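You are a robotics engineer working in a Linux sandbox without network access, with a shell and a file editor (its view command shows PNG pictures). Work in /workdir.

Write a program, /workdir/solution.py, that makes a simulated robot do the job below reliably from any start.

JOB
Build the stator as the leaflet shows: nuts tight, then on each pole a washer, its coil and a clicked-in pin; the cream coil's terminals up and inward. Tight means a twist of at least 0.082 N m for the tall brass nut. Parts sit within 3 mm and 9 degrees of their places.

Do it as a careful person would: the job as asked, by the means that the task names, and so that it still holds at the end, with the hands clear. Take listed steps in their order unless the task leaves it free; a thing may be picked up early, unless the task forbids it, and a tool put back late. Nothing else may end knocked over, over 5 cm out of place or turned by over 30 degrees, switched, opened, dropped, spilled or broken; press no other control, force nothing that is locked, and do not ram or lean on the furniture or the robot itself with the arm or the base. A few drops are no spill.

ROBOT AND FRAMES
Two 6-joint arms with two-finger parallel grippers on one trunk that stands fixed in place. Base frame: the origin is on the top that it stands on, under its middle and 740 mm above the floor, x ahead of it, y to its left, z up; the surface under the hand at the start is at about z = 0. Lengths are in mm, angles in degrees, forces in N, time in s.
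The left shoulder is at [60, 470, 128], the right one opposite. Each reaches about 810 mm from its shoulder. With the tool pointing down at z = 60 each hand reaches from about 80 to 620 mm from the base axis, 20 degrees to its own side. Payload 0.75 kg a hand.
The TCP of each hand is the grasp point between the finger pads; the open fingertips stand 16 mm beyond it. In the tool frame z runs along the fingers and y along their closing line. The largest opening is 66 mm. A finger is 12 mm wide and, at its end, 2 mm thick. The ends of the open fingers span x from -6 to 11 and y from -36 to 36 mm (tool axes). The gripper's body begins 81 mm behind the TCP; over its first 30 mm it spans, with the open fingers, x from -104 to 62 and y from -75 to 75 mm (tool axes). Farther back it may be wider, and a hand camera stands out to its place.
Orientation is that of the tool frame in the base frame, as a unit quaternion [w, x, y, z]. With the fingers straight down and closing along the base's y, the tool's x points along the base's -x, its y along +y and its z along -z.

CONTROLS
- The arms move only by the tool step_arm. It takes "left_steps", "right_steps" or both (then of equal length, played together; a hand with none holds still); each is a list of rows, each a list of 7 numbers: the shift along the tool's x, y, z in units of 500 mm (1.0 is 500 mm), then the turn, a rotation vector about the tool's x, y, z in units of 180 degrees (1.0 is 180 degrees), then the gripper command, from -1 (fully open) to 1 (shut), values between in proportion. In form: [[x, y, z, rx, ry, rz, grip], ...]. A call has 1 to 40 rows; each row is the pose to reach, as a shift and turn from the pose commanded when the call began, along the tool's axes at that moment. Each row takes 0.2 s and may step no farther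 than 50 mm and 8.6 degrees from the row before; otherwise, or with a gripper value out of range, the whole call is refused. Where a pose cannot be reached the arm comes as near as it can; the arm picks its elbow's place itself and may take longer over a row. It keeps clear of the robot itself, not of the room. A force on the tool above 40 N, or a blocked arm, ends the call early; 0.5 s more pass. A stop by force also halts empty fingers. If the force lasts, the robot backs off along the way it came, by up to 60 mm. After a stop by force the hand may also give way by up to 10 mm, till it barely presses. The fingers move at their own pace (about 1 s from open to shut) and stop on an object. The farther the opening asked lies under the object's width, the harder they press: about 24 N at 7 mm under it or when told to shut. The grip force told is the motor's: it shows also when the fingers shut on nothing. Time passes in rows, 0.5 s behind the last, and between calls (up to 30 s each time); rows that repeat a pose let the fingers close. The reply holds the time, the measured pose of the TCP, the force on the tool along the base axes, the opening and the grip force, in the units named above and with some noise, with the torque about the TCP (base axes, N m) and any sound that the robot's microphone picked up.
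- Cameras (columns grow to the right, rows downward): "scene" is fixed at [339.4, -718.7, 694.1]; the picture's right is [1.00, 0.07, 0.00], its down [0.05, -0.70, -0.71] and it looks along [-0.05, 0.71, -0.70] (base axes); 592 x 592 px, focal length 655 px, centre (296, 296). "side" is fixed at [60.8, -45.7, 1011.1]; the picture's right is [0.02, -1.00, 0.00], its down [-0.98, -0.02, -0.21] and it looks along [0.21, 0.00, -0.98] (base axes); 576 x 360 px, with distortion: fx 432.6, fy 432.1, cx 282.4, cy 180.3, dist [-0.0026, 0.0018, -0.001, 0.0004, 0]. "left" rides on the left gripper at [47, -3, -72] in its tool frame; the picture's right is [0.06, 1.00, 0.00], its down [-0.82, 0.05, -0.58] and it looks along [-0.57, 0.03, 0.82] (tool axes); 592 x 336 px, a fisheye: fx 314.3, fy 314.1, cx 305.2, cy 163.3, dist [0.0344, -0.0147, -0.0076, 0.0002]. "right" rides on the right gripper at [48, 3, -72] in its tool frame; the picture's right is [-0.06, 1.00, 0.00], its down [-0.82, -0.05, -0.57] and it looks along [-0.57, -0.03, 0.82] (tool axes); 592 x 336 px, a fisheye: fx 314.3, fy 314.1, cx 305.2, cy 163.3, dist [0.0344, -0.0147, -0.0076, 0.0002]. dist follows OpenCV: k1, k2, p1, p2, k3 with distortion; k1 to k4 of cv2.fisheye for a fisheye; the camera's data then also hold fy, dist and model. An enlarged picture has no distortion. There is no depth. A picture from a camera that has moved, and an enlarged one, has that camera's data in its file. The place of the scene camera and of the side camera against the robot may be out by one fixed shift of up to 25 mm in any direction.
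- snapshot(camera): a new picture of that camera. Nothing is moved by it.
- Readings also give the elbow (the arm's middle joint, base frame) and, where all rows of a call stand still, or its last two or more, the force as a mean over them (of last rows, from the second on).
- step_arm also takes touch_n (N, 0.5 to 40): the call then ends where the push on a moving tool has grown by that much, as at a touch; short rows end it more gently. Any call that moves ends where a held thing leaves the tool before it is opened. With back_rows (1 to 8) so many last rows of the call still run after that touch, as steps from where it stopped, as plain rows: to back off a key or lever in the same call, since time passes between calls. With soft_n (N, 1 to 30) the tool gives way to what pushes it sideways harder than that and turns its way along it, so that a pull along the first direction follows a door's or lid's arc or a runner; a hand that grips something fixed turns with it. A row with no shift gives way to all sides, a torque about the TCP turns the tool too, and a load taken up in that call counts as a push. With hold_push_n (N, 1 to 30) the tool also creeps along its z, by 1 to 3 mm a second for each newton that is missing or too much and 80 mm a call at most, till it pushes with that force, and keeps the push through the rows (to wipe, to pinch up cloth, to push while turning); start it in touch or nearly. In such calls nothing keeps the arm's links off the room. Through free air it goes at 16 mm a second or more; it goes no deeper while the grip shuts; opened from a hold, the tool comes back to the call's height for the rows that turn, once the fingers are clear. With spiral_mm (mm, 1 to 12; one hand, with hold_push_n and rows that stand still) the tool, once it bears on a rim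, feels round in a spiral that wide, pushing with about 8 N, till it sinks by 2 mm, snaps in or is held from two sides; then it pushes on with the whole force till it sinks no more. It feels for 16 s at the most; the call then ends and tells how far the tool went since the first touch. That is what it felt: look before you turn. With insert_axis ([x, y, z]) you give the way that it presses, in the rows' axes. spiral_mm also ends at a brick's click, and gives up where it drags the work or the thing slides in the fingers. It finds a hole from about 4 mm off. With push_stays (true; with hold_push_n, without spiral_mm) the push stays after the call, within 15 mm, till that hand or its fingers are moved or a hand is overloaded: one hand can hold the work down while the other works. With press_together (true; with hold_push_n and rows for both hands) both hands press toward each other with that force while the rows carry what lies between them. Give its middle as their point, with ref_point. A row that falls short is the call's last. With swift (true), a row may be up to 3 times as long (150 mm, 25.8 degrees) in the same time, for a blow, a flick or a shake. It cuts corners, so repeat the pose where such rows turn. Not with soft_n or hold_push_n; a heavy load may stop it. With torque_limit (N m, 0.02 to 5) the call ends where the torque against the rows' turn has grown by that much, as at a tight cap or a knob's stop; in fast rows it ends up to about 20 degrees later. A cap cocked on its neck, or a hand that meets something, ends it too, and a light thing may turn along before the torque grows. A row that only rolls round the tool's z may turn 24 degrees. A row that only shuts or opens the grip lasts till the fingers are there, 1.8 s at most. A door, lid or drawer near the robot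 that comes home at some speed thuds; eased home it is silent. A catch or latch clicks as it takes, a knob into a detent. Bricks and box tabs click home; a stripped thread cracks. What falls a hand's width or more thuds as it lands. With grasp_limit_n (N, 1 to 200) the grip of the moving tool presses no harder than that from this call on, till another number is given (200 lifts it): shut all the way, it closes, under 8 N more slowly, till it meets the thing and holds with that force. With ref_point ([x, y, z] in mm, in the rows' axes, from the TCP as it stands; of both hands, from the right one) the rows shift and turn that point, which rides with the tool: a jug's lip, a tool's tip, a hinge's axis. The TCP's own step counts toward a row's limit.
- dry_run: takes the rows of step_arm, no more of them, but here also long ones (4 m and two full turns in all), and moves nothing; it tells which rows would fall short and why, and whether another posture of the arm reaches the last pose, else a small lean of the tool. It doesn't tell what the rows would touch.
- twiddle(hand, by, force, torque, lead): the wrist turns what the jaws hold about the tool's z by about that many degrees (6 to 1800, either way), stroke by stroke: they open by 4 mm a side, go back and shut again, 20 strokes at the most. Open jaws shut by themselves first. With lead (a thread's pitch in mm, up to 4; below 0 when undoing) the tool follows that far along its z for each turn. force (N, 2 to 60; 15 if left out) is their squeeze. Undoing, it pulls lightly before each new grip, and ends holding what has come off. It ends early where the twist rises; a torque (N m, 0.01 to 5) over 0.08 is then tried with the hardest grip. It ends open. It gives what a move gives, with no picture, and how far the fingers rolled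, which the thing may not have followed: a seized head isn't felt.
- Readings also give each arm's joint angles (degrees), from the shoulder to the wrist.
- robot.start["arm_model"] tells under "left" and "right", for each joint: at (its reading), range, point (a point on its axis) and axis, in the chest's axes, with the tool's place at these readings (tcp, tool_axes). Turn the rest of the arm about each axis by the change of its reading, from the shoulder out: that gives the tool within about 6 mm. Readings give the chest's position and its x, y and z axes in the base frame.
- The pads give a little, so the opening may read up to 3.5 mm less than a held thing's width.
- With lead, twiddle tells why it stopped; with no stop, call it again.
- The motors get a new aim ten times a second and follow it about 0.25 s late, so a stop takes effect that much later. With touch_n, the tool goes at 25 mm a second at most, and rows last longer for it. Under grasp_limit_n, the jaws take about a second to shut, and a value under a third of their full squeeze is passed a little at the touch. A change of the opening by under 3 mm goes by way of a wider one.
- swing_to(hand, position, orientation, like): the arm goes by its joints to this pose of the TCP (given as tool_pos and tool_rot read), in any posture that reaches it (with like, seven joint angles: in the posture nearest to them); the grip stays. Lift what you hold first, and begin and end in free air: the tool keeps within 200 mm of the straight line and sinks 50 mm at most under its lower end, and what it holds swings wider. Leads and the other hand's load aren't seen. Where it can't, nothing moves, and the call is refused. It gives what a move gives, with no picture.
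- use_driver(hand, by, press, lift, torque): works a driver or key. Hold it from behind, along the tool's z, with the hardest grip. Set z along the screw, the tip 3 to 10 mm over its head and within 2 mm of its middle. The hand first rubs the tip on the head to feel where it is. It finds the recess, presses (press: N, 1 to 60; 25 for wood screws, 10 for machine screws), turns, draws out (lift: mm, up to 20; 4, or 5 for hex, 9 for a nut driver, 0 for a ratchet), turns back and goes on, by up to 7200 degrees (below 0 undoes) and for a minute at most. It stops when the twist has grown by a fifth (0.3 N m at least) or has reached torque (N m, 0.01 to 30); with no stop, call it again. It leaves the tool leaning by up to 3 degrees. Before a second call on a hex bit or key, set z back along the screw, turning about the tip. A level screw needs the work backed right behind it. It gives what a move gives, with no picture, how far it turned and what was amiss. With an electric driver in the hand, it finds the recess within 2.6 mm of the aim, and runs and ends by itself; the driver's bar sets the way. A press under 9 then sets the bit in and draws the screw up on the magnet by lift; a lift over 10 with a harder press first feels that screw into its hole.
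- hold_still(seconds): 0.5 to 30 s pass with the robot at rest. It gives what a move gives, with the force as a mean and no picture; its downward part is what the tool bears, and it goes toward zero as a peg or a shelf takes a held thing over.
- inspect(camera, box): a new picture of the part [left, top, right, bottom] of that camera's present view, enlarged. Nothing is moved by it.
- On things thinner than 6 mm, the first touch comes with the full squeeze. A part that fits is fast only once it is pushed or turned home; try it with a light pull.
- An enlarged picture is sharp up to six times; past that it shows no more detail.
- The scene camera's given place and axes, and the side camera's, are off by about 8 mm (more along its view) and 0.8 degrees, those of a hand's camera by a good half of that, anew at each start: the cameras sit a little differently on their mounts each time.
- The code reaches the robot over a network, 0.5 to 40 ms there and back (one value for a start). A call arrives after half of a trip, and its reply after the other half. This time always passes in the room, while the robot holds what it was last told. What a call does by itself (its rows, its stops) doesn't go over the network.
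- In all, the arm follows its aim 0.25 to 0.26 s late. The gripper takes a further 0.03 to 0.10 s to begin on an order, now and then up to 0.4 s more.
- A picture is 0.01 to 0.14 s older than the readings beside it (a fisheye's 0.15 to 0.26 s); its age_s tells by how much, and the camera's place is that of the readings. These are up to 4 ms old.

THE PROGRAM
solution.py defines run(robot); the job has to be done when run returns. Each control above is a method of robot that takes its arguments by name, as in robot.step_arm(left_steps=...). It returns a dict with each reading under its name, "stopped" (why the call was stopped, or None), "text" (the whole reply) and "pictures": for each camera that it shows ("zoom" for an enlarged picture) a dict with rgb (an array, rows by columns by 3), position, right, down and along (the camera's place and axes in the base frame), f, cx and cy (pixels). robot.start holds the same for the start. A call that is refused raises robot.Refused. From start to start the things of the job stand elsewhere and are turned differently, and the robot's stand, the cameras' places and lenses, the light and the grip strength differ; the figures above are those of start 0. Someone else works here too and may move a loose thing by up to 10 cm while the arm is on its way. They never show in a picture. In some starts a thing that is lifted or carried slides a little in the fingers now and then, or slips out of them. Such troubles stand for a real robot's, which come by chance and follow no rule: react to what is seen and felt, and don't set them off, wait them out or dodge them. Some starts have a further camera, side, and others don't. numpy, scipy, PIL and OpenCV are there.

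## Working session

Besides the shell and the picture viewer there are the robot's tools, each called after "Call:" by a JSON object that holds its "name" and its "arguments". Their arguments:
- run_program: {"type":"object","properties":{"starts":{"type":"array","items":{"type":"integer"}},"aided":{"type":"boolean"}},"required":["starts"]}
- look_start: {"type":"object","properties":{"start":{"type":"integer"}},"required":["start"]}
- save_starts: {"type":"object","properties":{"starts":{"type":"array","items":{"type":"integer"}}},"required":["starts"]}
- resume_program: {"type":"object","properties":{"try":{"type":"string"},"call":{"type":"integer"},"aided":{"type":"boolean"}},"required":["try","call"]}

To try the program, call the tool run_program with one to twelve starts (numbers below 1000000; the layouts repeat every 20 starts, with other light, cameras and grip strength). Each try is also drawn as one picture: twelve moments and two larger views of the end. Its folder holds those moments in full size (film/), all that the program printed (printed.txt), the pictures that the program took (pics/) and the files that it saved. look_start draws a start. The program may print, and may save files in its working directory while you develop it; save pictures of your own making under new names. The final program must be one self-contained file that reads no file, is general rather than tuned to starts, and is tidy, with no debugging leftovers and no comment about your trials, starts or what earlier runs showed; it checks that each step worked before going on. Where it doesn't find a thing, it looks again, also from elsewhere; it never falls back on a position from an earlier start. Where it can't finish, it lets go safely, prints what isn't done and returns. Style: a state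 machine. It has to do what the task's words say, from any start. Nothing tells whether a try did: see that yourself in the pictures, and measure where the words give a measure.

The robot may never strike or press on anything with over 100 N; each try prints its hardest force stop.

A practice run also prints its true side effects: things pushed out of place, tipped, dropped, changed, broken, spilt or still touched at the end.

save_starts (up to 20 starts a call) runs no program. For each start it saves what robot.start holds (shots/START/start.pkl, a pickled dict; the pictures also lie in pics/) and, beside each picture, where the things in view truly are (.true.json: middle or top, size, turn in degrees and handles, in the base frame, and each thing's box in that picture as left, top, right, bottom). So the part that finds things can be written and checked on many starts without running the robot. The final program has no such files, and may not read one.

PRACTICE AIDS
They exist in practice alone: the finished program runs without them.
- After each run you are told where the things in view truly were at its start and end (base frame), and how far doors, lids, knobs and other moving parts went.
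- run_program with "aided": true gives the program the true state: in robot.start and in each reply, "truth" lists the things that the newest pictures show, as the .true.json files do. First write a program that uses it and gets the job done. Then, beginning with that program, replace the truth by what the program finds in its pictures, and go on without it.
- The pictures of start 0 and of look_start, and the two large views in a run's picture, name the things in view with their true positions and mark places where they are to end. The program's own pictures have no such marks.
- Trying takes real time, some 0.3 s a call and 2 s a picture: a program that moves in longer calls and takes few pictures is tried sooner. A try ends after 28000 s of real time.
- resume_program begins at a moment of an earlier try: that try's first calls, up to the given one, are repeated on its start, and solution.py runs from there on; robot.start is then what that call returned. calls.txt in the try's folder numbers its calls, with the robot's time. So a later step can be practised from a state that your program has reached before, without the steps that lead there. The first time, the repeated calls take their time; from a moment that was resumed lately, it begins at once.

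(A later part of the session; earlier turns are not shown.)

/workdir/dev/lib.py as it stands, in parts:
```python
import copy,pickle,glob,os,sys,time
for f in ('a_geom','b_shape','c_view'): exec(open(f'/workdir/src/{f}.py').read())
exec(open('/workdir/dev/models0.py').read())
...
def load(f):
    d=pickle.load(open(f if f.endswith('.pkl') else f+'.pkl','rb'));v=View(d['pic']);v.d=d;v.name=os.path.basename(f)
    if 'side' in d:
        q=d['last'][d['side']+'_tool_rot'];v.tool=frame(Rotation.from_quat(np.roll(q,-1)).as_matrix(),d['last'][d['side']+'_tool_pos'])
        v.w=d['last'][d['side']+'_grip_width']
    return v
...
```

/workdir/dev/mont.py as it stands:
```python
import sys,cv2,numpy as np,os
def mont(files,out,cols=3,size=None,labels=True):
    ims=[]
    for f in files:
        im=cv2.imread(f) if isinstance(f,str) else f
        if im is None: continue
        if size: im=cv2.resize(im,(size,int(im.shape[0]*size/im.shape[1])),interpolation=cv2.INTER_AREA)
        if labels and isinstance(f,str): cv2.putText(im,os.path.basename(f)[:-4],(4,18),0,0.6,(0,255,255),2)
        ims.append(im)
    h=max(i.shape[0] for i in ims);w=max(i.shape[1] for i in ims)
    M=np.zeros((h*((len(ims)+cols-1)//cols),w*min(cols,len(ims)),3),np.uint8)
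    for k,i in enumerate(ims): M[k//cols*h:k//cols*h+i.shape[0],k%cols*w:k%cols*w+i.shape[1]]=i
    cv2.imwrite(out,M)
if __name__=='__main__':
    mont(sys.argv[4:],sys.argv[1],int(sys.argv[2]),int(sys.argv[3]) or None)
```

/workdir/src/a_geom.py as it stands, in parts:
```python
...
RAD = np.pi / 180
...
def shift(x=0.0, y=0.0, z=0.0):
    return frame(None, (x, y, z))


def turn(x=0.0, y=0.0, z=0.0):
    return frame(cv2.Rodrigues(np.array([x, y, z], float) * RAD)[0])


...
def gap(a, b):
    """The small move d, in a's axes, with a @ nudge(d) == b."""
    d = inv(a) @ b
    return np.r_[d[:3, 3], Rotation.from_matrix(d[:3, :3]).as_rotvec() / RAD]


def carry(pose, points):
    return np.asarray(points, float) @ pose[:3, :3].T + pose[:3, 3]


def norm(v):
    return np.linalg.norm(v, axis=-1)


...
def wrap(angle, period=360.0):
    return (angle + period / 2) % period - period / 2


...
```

View /workdir/pics/b.png

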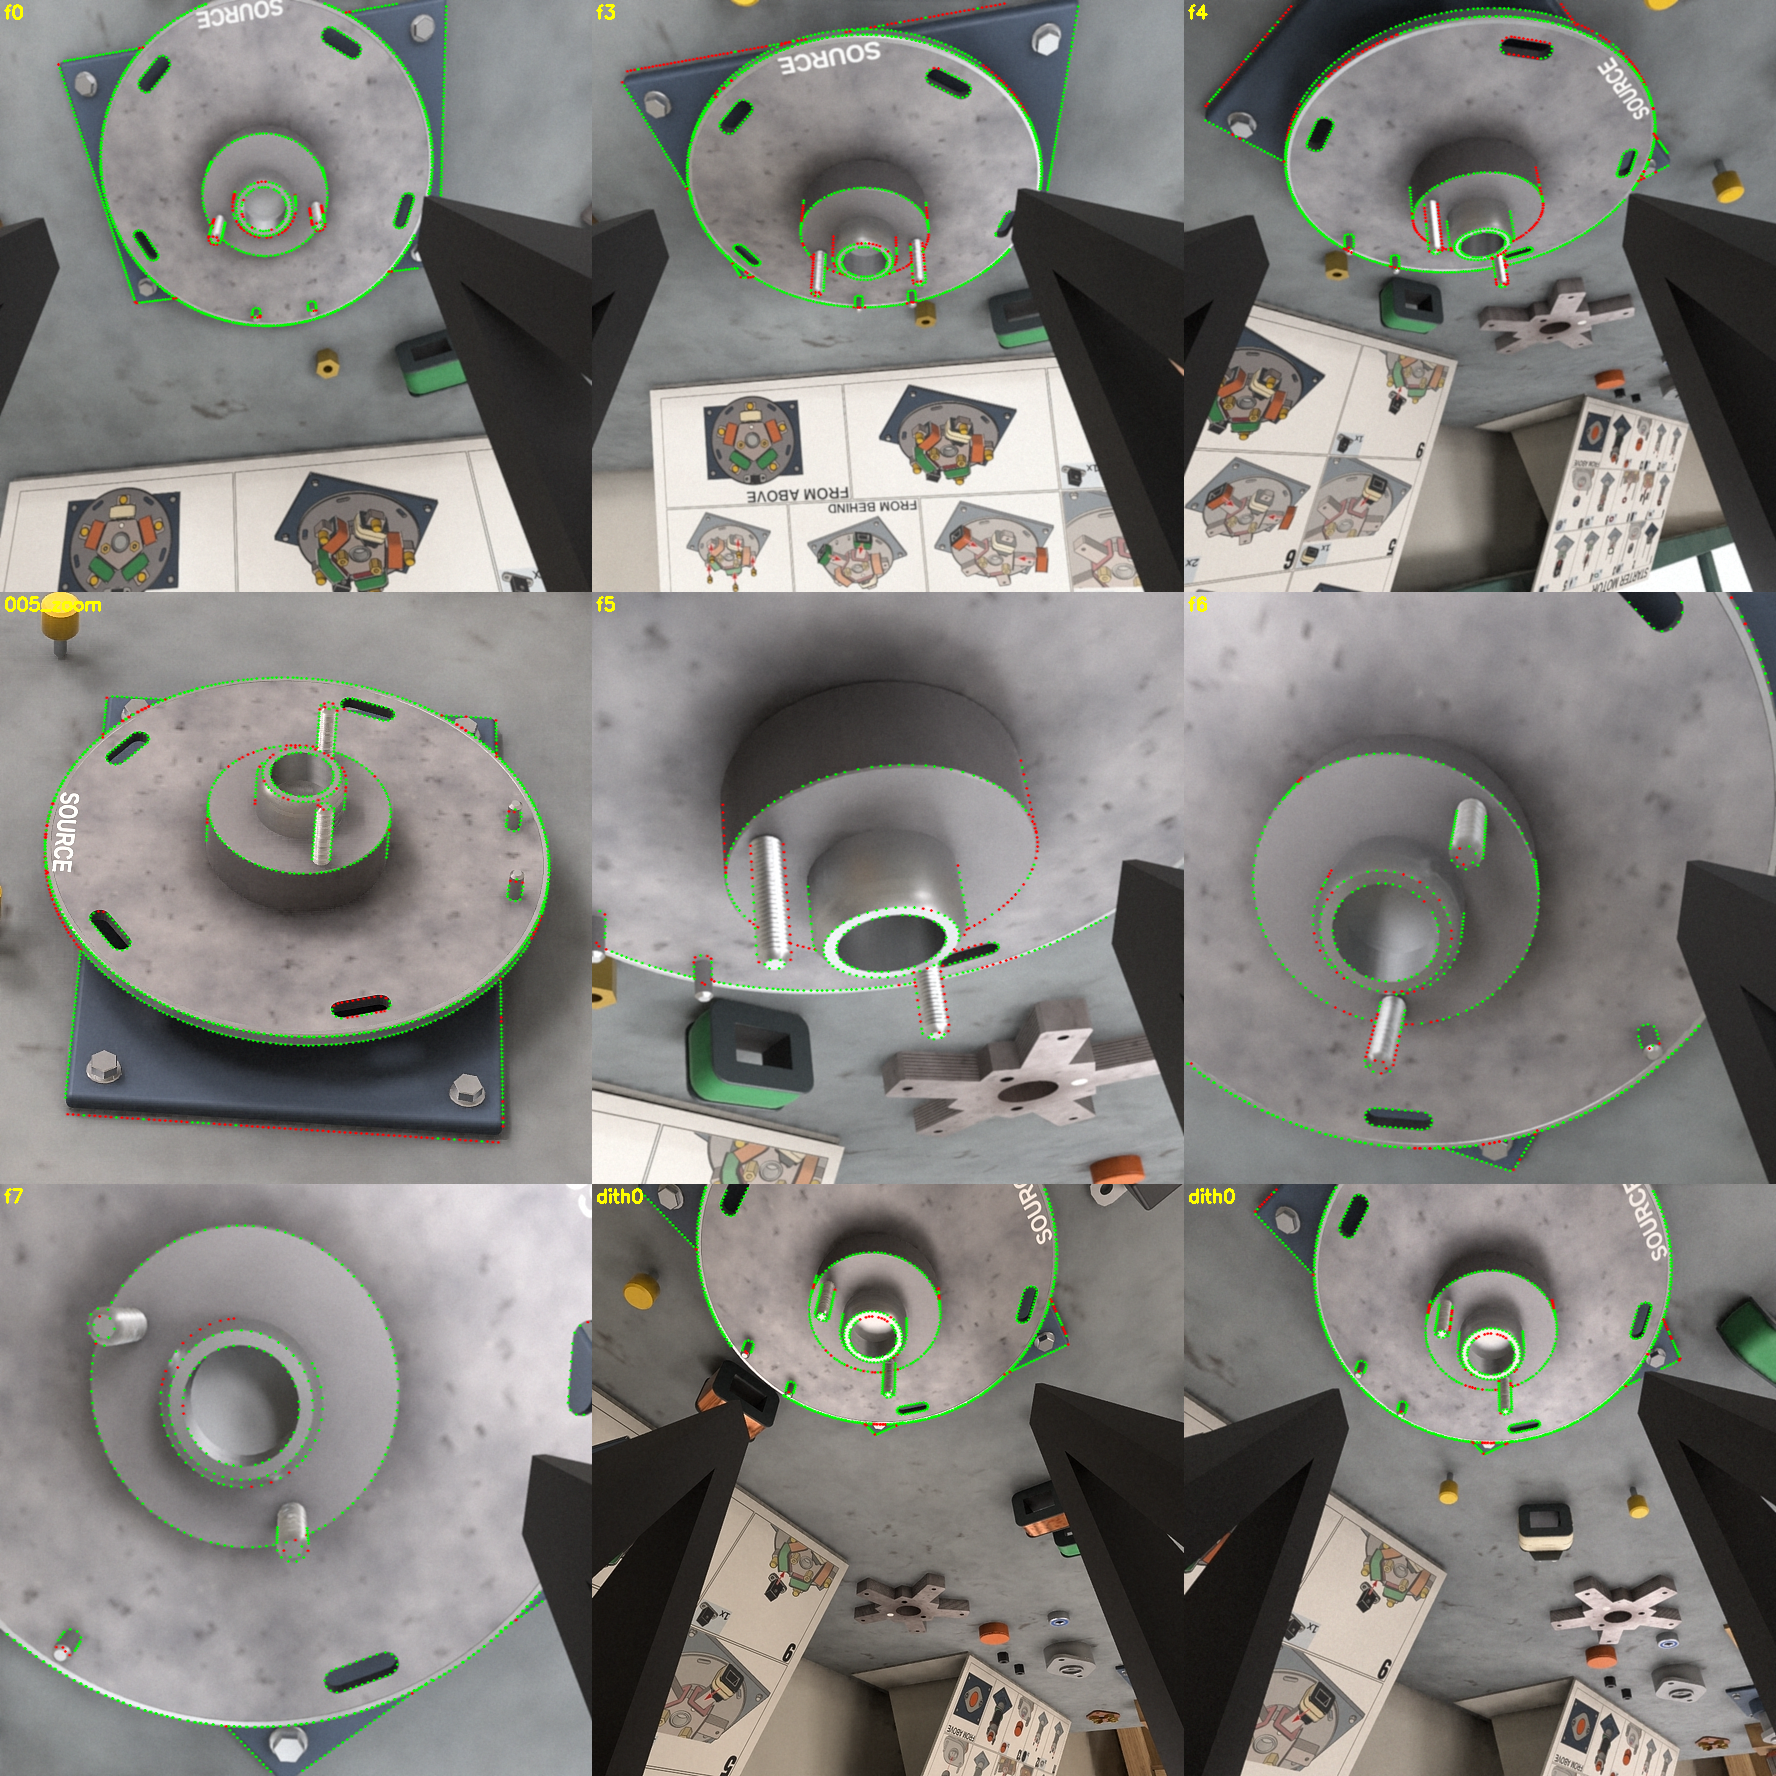

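```bash
cd /workdir; python3 - <<'E'
import pickle,numpy as np
np.set_printoptions(precision=4,suppress=True,linewidth=200)
for s in (0,7):
    st=pickle.load(open(f'shots/{s}/start.pkl','rb'))
    for side in('right','left')[:2-(s>0)]:
        m=st['arm_model'][side]
        for k,v in m.items(): print(side,k,v)
    print(st['chest position'],st['chest axes'],[k for k in st])
print(st['text'][:1500])
E
python3 dev/mont.py pics/a.png 3 592 runs/006_start0/fing{0,1,2,3}.png runs/006_start0/dith0.png start0/pics/000_right.png
```

```text
right at [52.08, 18.37, 0.0, 63.72, 0.06, 98.73, 51.84]
right range [[-175.0, 175.0], [-104.0, 70.0], [0.0, 0.0], [2.0, 178.0], [-175.0, 175.0], [-105.0, 126.0], [-175.0, 175.0]]
right point [[60.0, -470.0, -48.0], [60.0, -470.0, 0.0], [60.0, -470.0, 0.0], [152.8, -350.8, 266.0], [274.6, -194.6, 293.5], [335.4, -116.4, 307.3], [334.4, -117.5, 202.6]]
right axis [[0.0, 0.0, 1.0], [-0.7889, 0.6145, 0.0], [0.0, 0.0, 0.0], [-0.7889, 0.6145, 0.0], [0.6087, 0.7814, 0.1377], [-0.789, 0.6144, 0.0011], [-0.0096, -0.0106, -0.9999]]
right slides [False, False, False, False, False, False, False]
right tcp [333.6, -118.5, 107.6]
right tool_axes [[-1.0, -0.0035, 0.0089], [-0.0036, 0.9999, -0.0106], [-0.0089, -0.0106, -0.9999]]
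left at [51.39, 14.6, 0.0, 69.18, -0.02, 96.95, 51.29]
left range [[-175.0, 175.0], [-104.0, 70.0], [0.0, 0.0], [2.0, 178.0], [-175.0, 175.0], [-105.0, 126.0], [-175.0, 175.0]]
left point [[60.0, 470.0, -48.0], [60.0, 470.0, 0.0], [60.0, 470.0, 0.0], [143.1, 365.9, 275.3], [267.2, 210.5, 297.0], [329.2, 132.8, 307.8], [328.4, 133.9, 203.1]]
left axis [[0.0, 0.0, -1.0], [0.7814, 0.624, 0.0], [0.0, 0.0, 0.0], [0.7814, 0.624, 0.0], [-0.6203, 0.7768, -0.1084], [0.7814, 0.624, 0.0004], [0.0076, -0.0101, 0.9999]]
left slides [False, False, False, False, False, False, False]
left tcp [327.8, 134.9, 108.1]
left tool_axes [[-1.0, 0.0009, 0.0068], [0.0009, 0.9999, 0.0101], [-0.0068, 0.0101, -0.9999]]
[-0.0, -0.1, 128.0] [[1.0, -0.0002, 0.0], [0.0002, 1.0, 0.0], [0.0, 0.0, 1.0]] ['stopped', 'text', 'time', 'left_tool_pos', 'left_tool_rot', 'left_force', 'left_moment', 'left_grip_width', 'left_grasp_force', 'left_joint angles', 'left_elbow', 'right_tool_pos', 'right_tool_rot', 'right_force', 'right_moment', 'right_grip_width', 'right_grasp_force', 'right_joint angles', 'right_elbow', 'chest position', 'chest axes', 'pictures', 'arm_model']
right at [5.67, -9.59, 0.0, 80.41, -0.06, 109.8, 5.58]
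right range [[-175.0, 175.0], [-104.0, 70.0], [0.0, 0.0], [2.0, 178.0], [-175.0, 175.0], [-105.0, 126.0], [-175.0, 175.0]]
right point [[60.0, -470.0, -48.0], [60.0, -470.0, 0.0], [60.0, -470.0, 0.0], [68.7, -469.1, 305.8], [256.7, -450.5, 371.5], [350.7, -441.1, 404.3], [349.5, -441.3, 299.6]]
right axis [[0.0, 0.0, 1.0], [-0.0989, 0.9951, 0.0], [0.0, 0.0, 0.0], [-0.0989, 0.9951, 0.0], [0.9399, 0.0934, 0.3285], [-0.0986, 0.9951, -0.0009], [-0.0108, -0.002, -0.9999]]
right slides [False, False, False, False, False, False, False]
right tcp [348.6, -441.5, 204.6]
right tool_axes [[-1.0, -0.0006, 0.01], [-0.0006, 1.0, -0.002], [-0.01, -0.002, -0.9999]]
[-0.0, -0.1, 128.0] [[1.0, -0.0002, 0.0], [0.0002, 1.0, 0.0], [0.0, 0.0, 1.0]] ['stopped', 'text', 'time', 'left_tool_pos', 'left_tool_rot', 'left_force', 'left_moment', 'left_grip_width', 'left_grasp_force', 'left_joint angles', 'left_elbow', 'right_tool_pos', 'right_tool_rot', 'right_force', 'right_moment', 'right_grip_width', 'right_grasp_force', 'right_joint angles', 'right_elbow', 'chest position', 'chest axes', 'pictures', 'arm_model']
time: 0.0
left_tool_pos: [289.1, 21.3, 235.0]
left_tool_rot: [-0.003, 0.001, 1.0, 0.007]
left_force: [-0.1, 0.2, 0.1]
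left_moment: [-0.04, -0.02, 0.01]
left_grip_width: 66.0
left_grasp_force: 0.0
left_joint angles: [63.0, 35.6, 0.0, 35.4, 0.0, 109.9, 62.8]
left_elbow: [161.8, 271.3, 337.1]
right_tool_pos: [348.6, -441.5, 332.8]
right_tool_rot: [-0.005, 0.0, 1.0, -0.001]
right_force: [0.5, 0.6, 0.2]
right_moment: [0.02, 0.01, 0.0]
right_grip_width: 66.0
right_grasp_force: 0.1
right_joint angles: [5.7, -9.6, 0.0, 80.4, -0.1, 109.8, 5.6]
right_elbow: [69.0, -468.9, 434.2]
chest position: [-0.0, -0.1, 128.0]
chest axes: [[1.0, -0.0002, 0.0], [0.0002, 1.0, 0.0], [0.0, 0.0, 1.0]]
```

View /workdir/pics/a.png

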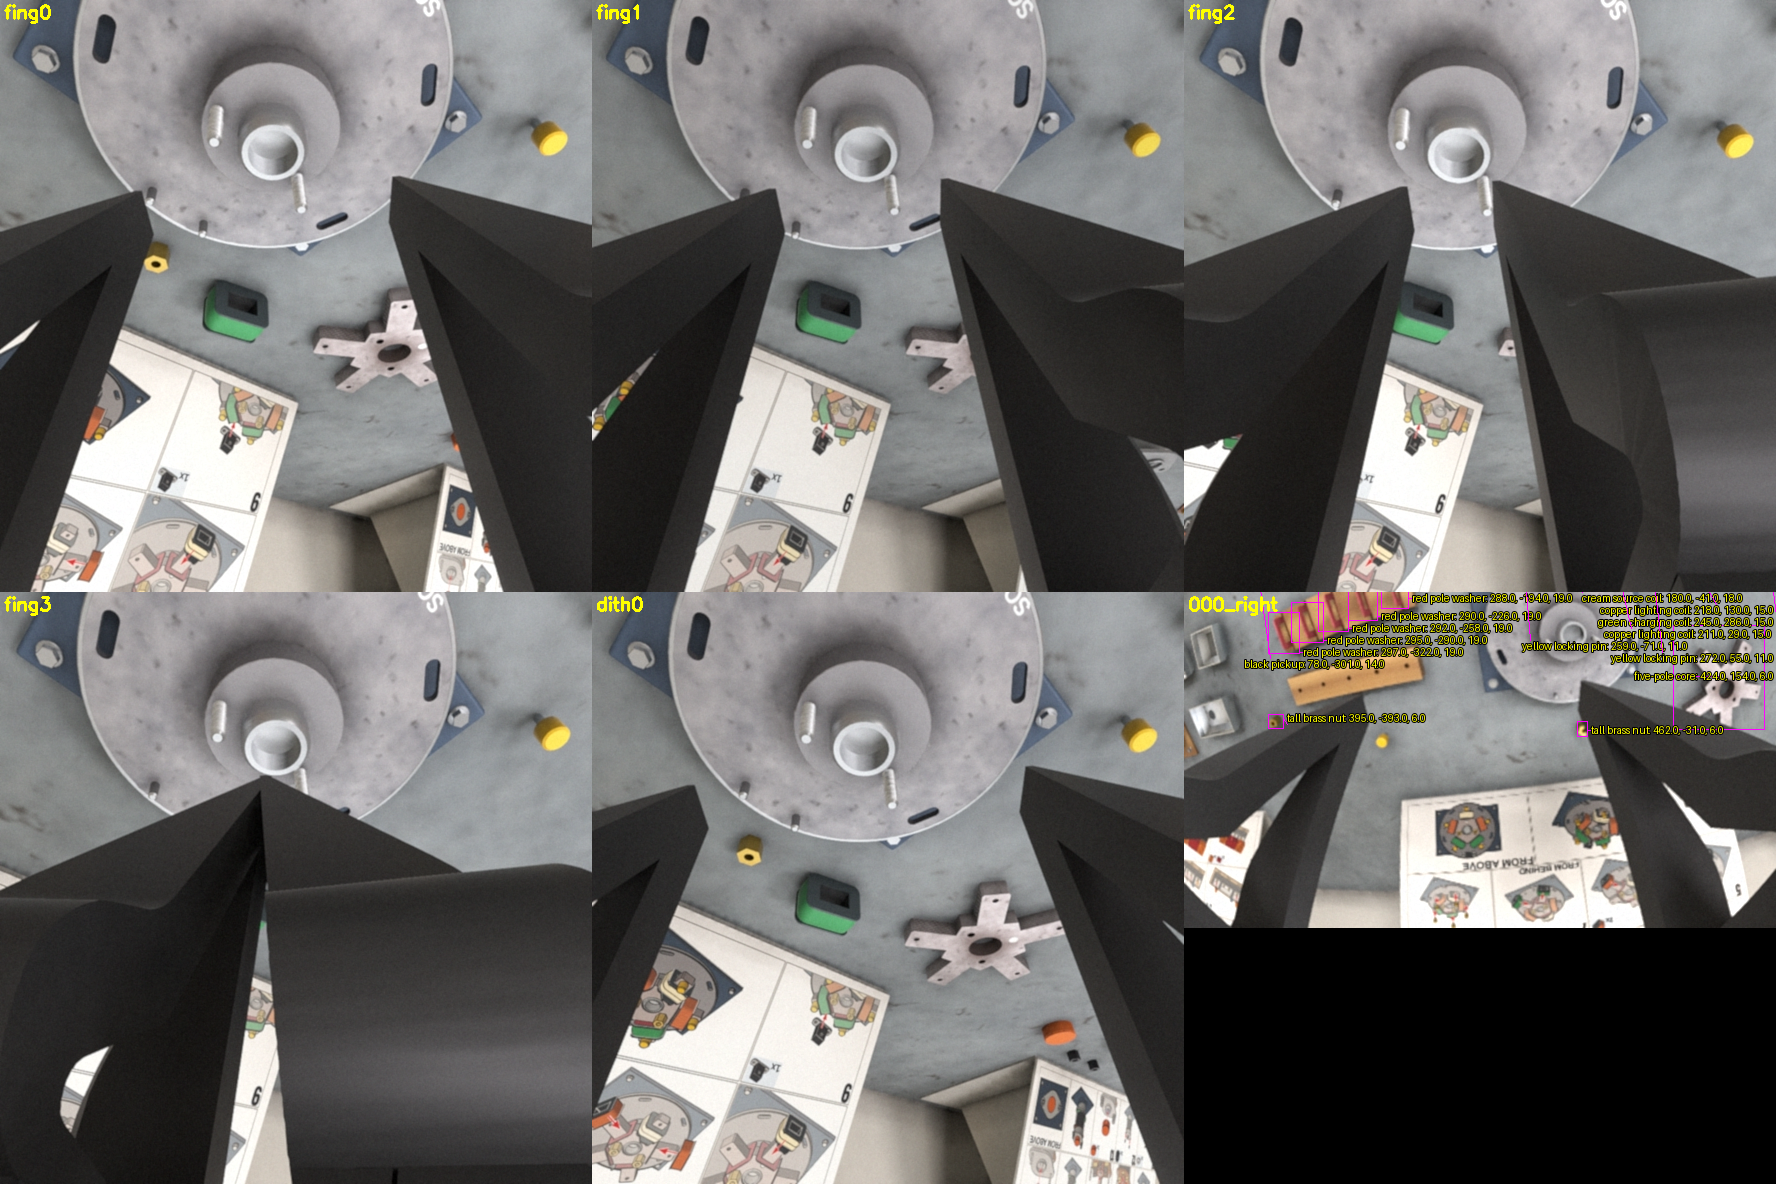

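```bash
cd /workdir; cat > src/d_link.py <<'E'
# ---------------------------------------------------------------------------------------------
# An arm's links. Joint values are 6-vectors in degrees; all functions also take stacks of them.
# ---------------------------------------------------------------------------------------------

JOINTS = [0, 1, 3, 4, 5, 6]


def hinge(axis, angles):
    c, s = np.cos(angles * RAD), np.sin(angles * RAD)
    i, j = (axis + 1) % 3, (axis + 2) % 3
    out = np.zeros(np.shape(angles) + (3, 3))
    out[..., axis, axis] = 1
    out[..., i, i], out[..., i, j], out[..., j, i], out[..., j, j] = c, -s, s, c
    return out


class Links:
    """Waist, shoulder, elbow and a wrist whose three axes meet; the left arm mirrors the right."""

    def __init__(self, start, side):
        model = start["arm_model"][side]
        points = np.array(model["point"])[JOINTS]
        upper = points[2] - points[1]
        self.sign = np.sign(model["axis"][0][2])
        self.limits = np.array(model["range"])[JOINTS]
        self.shoulder = points[1] + start["chest position"]
        self.upper, self.fore, self.hand = norm(upper), norm(points[4] - points[2]), norm(model["tcp"] - points[4])
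        self.crook = wrap(np.arctan2(upper @ np.cross(model["axis"][1], UP), upper[2]) / RAD - model["at"][1])

    def chain(self, q):
        """The joints' axes and places, and the tool's pose."""
        q = np.moveaxis(np.asarray(q, float), -1, 0)
        waist = hinge(2, self.sign * q[0])
        fore = waist @ hinge(1, q[1] + q[2])
        bent = fore @ hinge(2, self.sign * q[3]) @ hinge(1, q[4])
        elbow = self.shoulder + self.upper * (waist @ hinge(1, q[1] + self.crook))[..., 2]
        wrist = elbow + self.fore * fore[..., 2]
        pose = np.zeros(q.shape[1:] + (4, 4))
        pose[..., :3, :3] = bent @ hinge(2, self.sign * q[5])
        pose[..., :3, 3] = wrist + self.hand * bent[..., 2]
        pose[..., 3, 3] = 1
        axes = [self.sign * waist[..., 2], waist[..., 1], waist[..., 1],
                self.sign * fore[..., 2], bent[..., 1], self.sign * bent[..., 2]]
        places = [self.shoulder + 0 * elbow] * 2 + [elbow] + [wrist] * 3
        return np.stack(axes, -2), np.stack(places, -2), pose

    def tool(self, q):
        return self.chain(q)[2]

    def jacobian(self, q):
        """The tool's shift and turn, along the base's axes, for a degree of each joint."""
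        axes, places, pose = self.chain(q)
        return np.vstack([np.cross(axes, pose[:3, 3] - places).T * RAD, axes.T])

    def solve(self, pose):
        """Joint values for a pose, elbow up, and by how many mm it lies within the arm's stretch."""
        reach = pose[..., :3, 3] - self.hand * pose[..., :3, 2] - self.shoulder
        waist, span = np.arctan2(reach[..., 1], reach[..., 0]) / RAD, norm(reach)
        bend = np.arccos(np.clip((span ** 2 - self.upper ** 2 - self.fore ** 2) / (2 * self.upper * self.fore), -1, 1))
        lift = np.arctan2(norm(reach[..., :2]), reach[..., 2])
        lift = (lift - np.arctan2(self.fore * np.sin(bend), self.upper + self.fore * np.cos(bend))) / RAD
        rest = hinge(1, -lift - bend / RAD) @ hinge(2, -waist) @ pose[..., :3, :3]
        q = [self.sign * waist, lift - self.crook, bend / RAD + self.crook,
             self.sign * np.arctan2(rest[..., 1, 2], rest[..., 0, 2]) / RAD,
             np.arccos(np.clip(rest[..., 2, 2], -1, 1)) / RAD,
             self.sign * np.arctan2(rest[..., 2, 1], -rest[..., 2, 0]) / RAD]
        return np.stack(q, -1), self.upper + self.fore - span

    def slack(self, q):
        """Degrees from the nearest joint limit."""
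        return np.minimum(q - self.limits[:, 0], self.limits[:, 1] - q).min(-1)

    def read(self, reply, side):
        """The joint readings, sharpened by the tool's pose, which is told more finely."""
        q = np.array(reply[side + "_joint angles"])[JOINTS]
        rot = Rotation.from_quat(np.roll(reply[side + "_tool_rot"], -1))
        pose = self.tool(q)
        miss = np.r_[reply[side + "_tool_pos"] - pose[:3, 3],
                     (rot * Rotation.from_matrix(pose[:3, :3].T)).as_rotvec() / RAD]
        weight = np.repeat([10.0, 20.0], 3)
        slope = self.jacobian(q) * weight[:, None]
        return q + np.linalg.solve(slope.T @ slope + np.eye(6) / 0.03 ** 2, slope.T @ (miss * weight))


E
sed -i "s/for f in ('a_geom','b_shape','c_view')/for f in ('a_geom','b_shape','c_view','d_link')/" dev/lib.py
cat > dev/t4.py <<'E'
exec(open('/workdir/dev/lib.py').read())
for s in range(20):
    st=pickle.load(open(f'shots/{s}/start.pkl','rb'));o=[]
    for side in('right','left'):
        K=Links(st,side);q=np.array(st[side+'_joint angles'])[JOINTS];T=K.tool(q)
        o+=[K.upper,K.fore,K.hand,K.crook,*(T[:3,3]-st[side+'_tool_pos']),np.abs(K.solve(T)[0]-q).max()]
    if s<6:print(np.array(o),st['chest position'])
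    elif np.abs(np.array(st['chest position'])-[0,0,128]).max()>.3:print(st['chest position'])
for s in (0,1,4,10):
    st=pickle.load(open(f'runs/006_start{s}/start.pkl','rb'));K=Links(st,'right')
    log=pickle.load(open(f'runs/006_start{s}/log.pkl','rb'))
    Q=np.array([K.read(l,'right') for t,c,l in log]);C=np.array([c for t,c,l in log])
    tau=np.array([K.jacobian(q).T@np.r_[np.array(l['right_force'])/1000/RAD,l['right_moment']] for q,(t,c,l) in zip(Q,log)])
    o=[]
    for j in range(6):
        A=np.c_[Q[:,j]-C[:,j],np.ones(len(Q))];x=np.linalg.lstsq(A,tau[:,j],rcond=None)[0];o.append([x[0],-x[1]/x[0],(tau[:,j]-A@x).std(),np.abs(tau[:,j]).max()])
    print(s,'\n',np.array(o).T)
E
python3 dev/t4.py
```

```text
[305.9  299.99 199.72  11.22  -0.38   0.19  -0.25   0.   305.83 300.04 199.72  11.22  -0.03  -0.01   0.     0.  ] [-0.0, -0.1, 128.0]
[305.91 299.94 199.72  11.23   0.28   0.04  -0.17   0.   305.87 300.02 199.71  11.22  -0.39  -0.02   0.21   0.  ] [-0.1, -0.1, 128.2]
[305.86 299.96 199.71  11.23  -0.36   0.24  -0.04   0.   305.85 300.02 199.82  11.22   0.14   0.24  -0.13   0.  ] [0.1, -0.0, 127.9]
[305.89 299.97 199.72  11.22   0.24  -0.19   0.17   0.   305.89 300.   199.71  11.23  -0.01   0.08   0.04   0.  ] [-0.0, 0.1, 127.8]
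[305.85 300.07 199.81  11.22   0.33   0.07  -0.14   0.   305.86 299.96 199.72  11.24  -0.34  -0.     0.16   0.  ] [0.1, 0.1, 127.9]
[305.9  299.98 199.72  11.23  -0.37   0.13   0.23   0.   305.94 299.92 199.71  11.24  -0.15   0.13   0.17   0.  ] [-0.1, 0.1, 127.9]
0 
 [[-0.04 -0.18  2.98  0.19  2.59  0.07]
 [ 1.1   2.45  0.29 -0.08  0.05  0.03]
 [ 0.21  0.29  0.5   0.08  0.61  0.03]
 [ 0.73  1.01  2.04  0.25  1.36  0.08]]
1 
 [[-0.14 -0.09  2.99  0.16  2.4   0.07]
 [ 0.05  3.95  0.35  0.03  0.1   0.08]
 [ 0.24  0.38  0.75  0.09  0.54  0.02]
 [ 0.77  1.33  2.04  0.34  1.38  0.06]]
4 
 [[ 0.45  0.03  2.5   0.19  2.21  0.06]
 [-0.01 -2.67  0.23 -0.05  0.05  0.06]
 [ 0.22  0.35  0.72  0.09  0.43  0.02]
 [ 0.55  0.81  1.92  0.2   1.23  0.06]]
10 
 [[ 0.72 -0.19  2.79  0.14  2.32  0.06]
 [ 0.04  2.28  0.31  0.    0.08 -0.03]
 [ 0.25  0.32  0.62  0.11  0.67  0.02]
 [ 0.67  1.1   2.04  0.25  1.42  0.05]]
```

```bash
cd /workdir; python3 dev/an_fric.py >/dev/null; sed -n '/^def run/,$p' dev/exp_fric.py
```

```text
def run(robot):
    t0=time.time()
    L=Arm(robot,'left');A=Arm(robot,'right');K=Kin(robot.start,'right')
    pickle.dump({k:v for k,v in robot.start.items()},open('start.pkl','wb'))
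    L.swing([250,330,250],DOWN)
    A.swing([330,-70,150],yawR(55,-15))
    q0=K.ik(A.p,A.R,np.array(A.last['right_joint angles'])[K.IDX]);log=[]
    def jgo(qs,tag,g=-1):
        P=[K.fk(q) for q in qs]
        A.last=robot.step_arm(right_steps=[A.row(p,R,g) for p,R in P]);A.p,A.R=P[-1]
        log.append((tag,qs[-1],{k:v for k,v in A.last.items() if k not in('pictures','truth')}))
    def hold(tag):
        A.last=robot.hold_still(seconds=2);log.append((tag,log[-1][1],{k:v for k,v in A.last.items() if k not in('pictures','truth')}))
    S=np.array([1,-1,1,1,1,1.])
    box=[137,0,473,336]
    q=q0.copy()
    for d,n in((1,16),(-1,24)):
        for i in range(n):
            q=q+d*0.2*S;jgo([q],'ramp')
        pic(robot,A,'ramp%d'%(d+1),box)
        hold('hold');hold('hold')
    rng=np.random.default_rng(1)
    for sg in(1,-1):
      for k in range(6):
        dq=rng.uniform(-.3,.3,6);b=sg*S*np.array([1.2,2.5,2.5,3,3,3])
        jgo([q0+dq-b]*2+[q0+dq-b*f for f in(.6,.3,.15,0)],'uni%d'%sg)
        if k<2: pic(robot,A,'uni%d_%d'%(sg+1,k),box)
    for k in range(8):
        dq=rng.uniform(-.5,.5,6);b=S*np.array([.6,1.6,1.6,1.6,1.6,1.6])
        jgo([q0+dq+b*(-1)**i*(1-i/11) for i in range(12)],'dith1')
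        if k<2: pic(robot,A,'dith%d'%k,box)
    for k in range(6):
        dq=rng.uniform(-.5,.5,6);b=S*np.array([.6,1.6,1.6,1.6,1.6,1.6])
        jgo([q0+dq+b*(-1)**(i//2)*(1-i//2/9) for i in range(20)],'dith2')
    for k,g in enumerate((-0.5,0,0.5,1)):
        jgo([q0]*5,'g',g);pic(robot,A,'fing%d'%k,box)
    pickle.dump(log,open('log.pkl','wb'))
    print(t0%1e5,time.time()-t0)
```

View /workdir/pics/a.png

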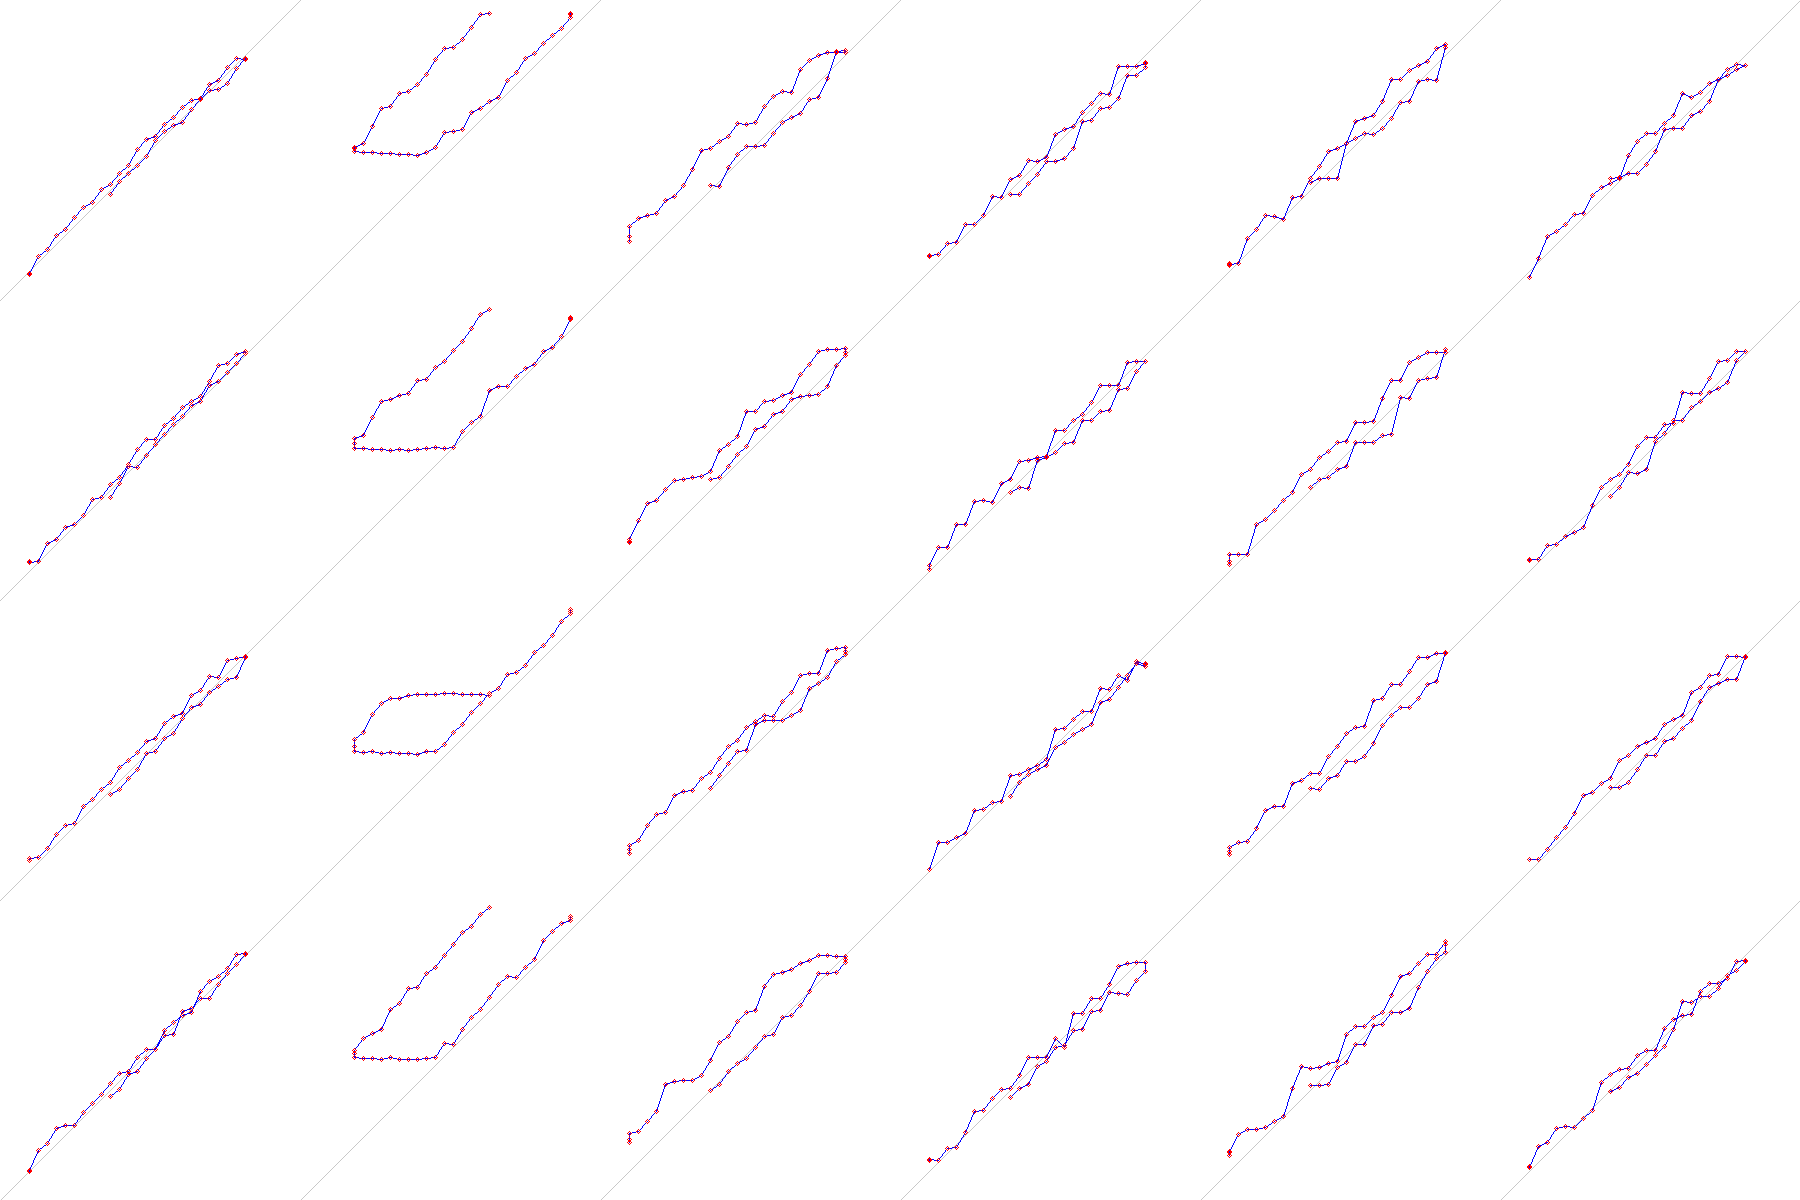

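```bash
cd /workdir; cat > dev/exp2.py <<'E'
import pickle,time
np.set_printoptions(precision=2, suppress=True, linewidth=200)
DOWN=turn(y=180)
class XArm:
    def __init__(s,robot,side):
        s.r=robot;s.side=side;s.K=Links(robot.start,side);s.g=-1;s.log=[];s.last=robot.start
        s.q=s.K.read(robot.start,side);s.c=s.q.copy()
    def note(s,l,tag):
        q0=s.q;s.last=l;s.q=s.K.read(l,s.side);s.log.append(dict(tag=tag,c=s.c.copy(),q=s.q,q0=q0,l={k:v for k,v in l.items() if k not in('pictures','truth')}))
    def sync(s,c):
        T=s.K.tool(c);s.c=np.array(c,float)
        s.note(s.r.swing_to(hand=s.side,position=T[:3,3].tolist(),orientation=np.roll(Rotation.from_matrix(T[:3,:3]).as_quat(),1).tolist(),like=np.insert(c,2,0).tolist()),'sync')
    def play(s,path,tag='',**k):
        for i in range(0,len(path),20):
            B=s.K.tool(s.c);p=path[i:i+20]
            rows=[np.r_[gap(B,T)/np.repeat([500,180],3),s.g].tolist() for T in s.K.tool(np.array(p))]
            s.c=np.array(p[-1]);s.note(s.r.step_arm(**{s.side+'_steps':rows},**k),tag)
            if s.last['stopped']: print(tag,s.last['stopped']);break
    def to(s,c,tag='',n=None):
        if n is None:
            T=s.K.tool(np.linspace(s.c,c,30));d=np.array([gap(a,b) for a,b in zip(T,T[1:])])
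            n=int(np.ceil(29*max(norm(d[:,:3]).max()/45,norm(d[:,3:]).max()/8,1e-3)))
        s.play(list(np.linspace(s.c,c,n+1)[1:]),tag)
    def pic(s,name,box=None):
        r=s.r.snapshot(camera=s.side) if box is None else s.r.inspect(camera=s.side,box=[int(b) for b in box])
        p=r['pictures'][s.side if box is None else 'zoom']
        cv2.imwrite(name+'.png',p['rgb'][:,:,::-1])
        pickle.dump(dict(pic=p,last=s.log[-1]['l'],n=len(s.log)-1,side=s.side,q=s.q,c=s.c,truth=r.get('truth')),open(name+'.pkl','wb'))
def aim(X,yaw,tilt,lean,d,off):
    T=turn(z=yaw)@DOWN@turn(y=tilt)@turn(x=lean)
    return shift(*X)@T@shift(*-(np.array([48,0,-72])+d*np.array([-np.sin(off*RAD),0,np.cos(off*RAD)])))
E
cat > dev/exp_cal.py <<'E'
def run(robot):
    pickle.dump(robot.start,open('start.pkl','wb'))
    R=XArm(robot,'right');L=XArm(robot,'left');box=[137,0,473,336]
    park={a:a.K.solve(shift(270,-a.K.sign*400,300)@turn(z=a.K.sign*20)@DOWN)[0] for a in(R,L)}
    for a in (R,L): a.sync(park[a])
    rng=np.random.default_rng(3);F=np.array([350,-40,35])
    for a in (R,L):
        qs=[]
        while len(qs)<20:
            T=aim(F,a.K.sign*55+rng.uniform(-165,165),rng.uniform(-45,25),rng.uniform(-30,30),rng.uniform(190,330),rng.uniform(22,30))
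            q,m=a.K.solve(T)
            if m>2 and a.K.slack(q)>4 and T[2,3]>130 and 200<T[0,3]<420 and carry(T,[0,0,-150])[0]<420 and q[4]>25 and T[2,2]<-0.6: qs.append(q)
        qs.sort(key=lambda q:q[5])
        for i,q in enumerate(qs):
            a.to(q,'big');a.play([q],'hold');a.pic(f'{a.side[0]}{i:02d}',box)
        q0=a.K.solve(aim(F,a.K.sign*55,-15,0,190,24))[0]
        a.to(q0,'big')
        if a is R:
            S=np.array([1,-1,1,1,1,1.])*0.3;k=0
            for d,n in((1,8),(-1,14)):
                for i in range(n):
                    a.play([a.c+d*S],'ramp');a.pic(f'm{k:02d}',box);k+=1
        a.to(park[a],'big')
    R.to(R.K.solve(shift(300,-80,200)@turn(z=0)@DOWN)[0],'big')
    def side(n):
        X=R.K.tool(R.q)[:3,3]+[0,0,35]
        L.to(L.K.solve(aim(X,-90,-62,0,260,22))[0],'big');L.pic(n,[137,0,473,336]);L.pic(n+'z',[200,0,410,210])
    side('sideA')
    R.to(R.K.solve(shift(300,-80,200)@turn(z=90)@DOWN)[0],'big');side('sideB')
    R.g=1;R.play([R.c]*6);side('sideC')
    pickle.dump(dict(right=R.log,left=L.log),open('log.pkl','wb'))
E
mk(){ (echo "import copy"; cat src/a_geom.py src/d_link.py dev/exp2.py $1) > solution.py; }; mk dev/exp_cal.py; python3 -c "
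exec(open('solution.py').read())
st=pickle.load(open('shots/0/start.pkl','rb'));K=Links(st,'left')
T=aim([300,-80,235],-90,-62,0,260,22);print(T,K.solve(T))"
```

```text
[[ -0.     1.     0.   300.  ]
 [  0.47   0.    -0.88  92.47]
 [ -0.88   0.    -0.47 270.76]
 [  0.     0.     0.     1.  ]] (array([ 39.96,  -7.28, 110.49,  64.18,  48.75, -83.  ]), np.float64(213.47119590384574))
```

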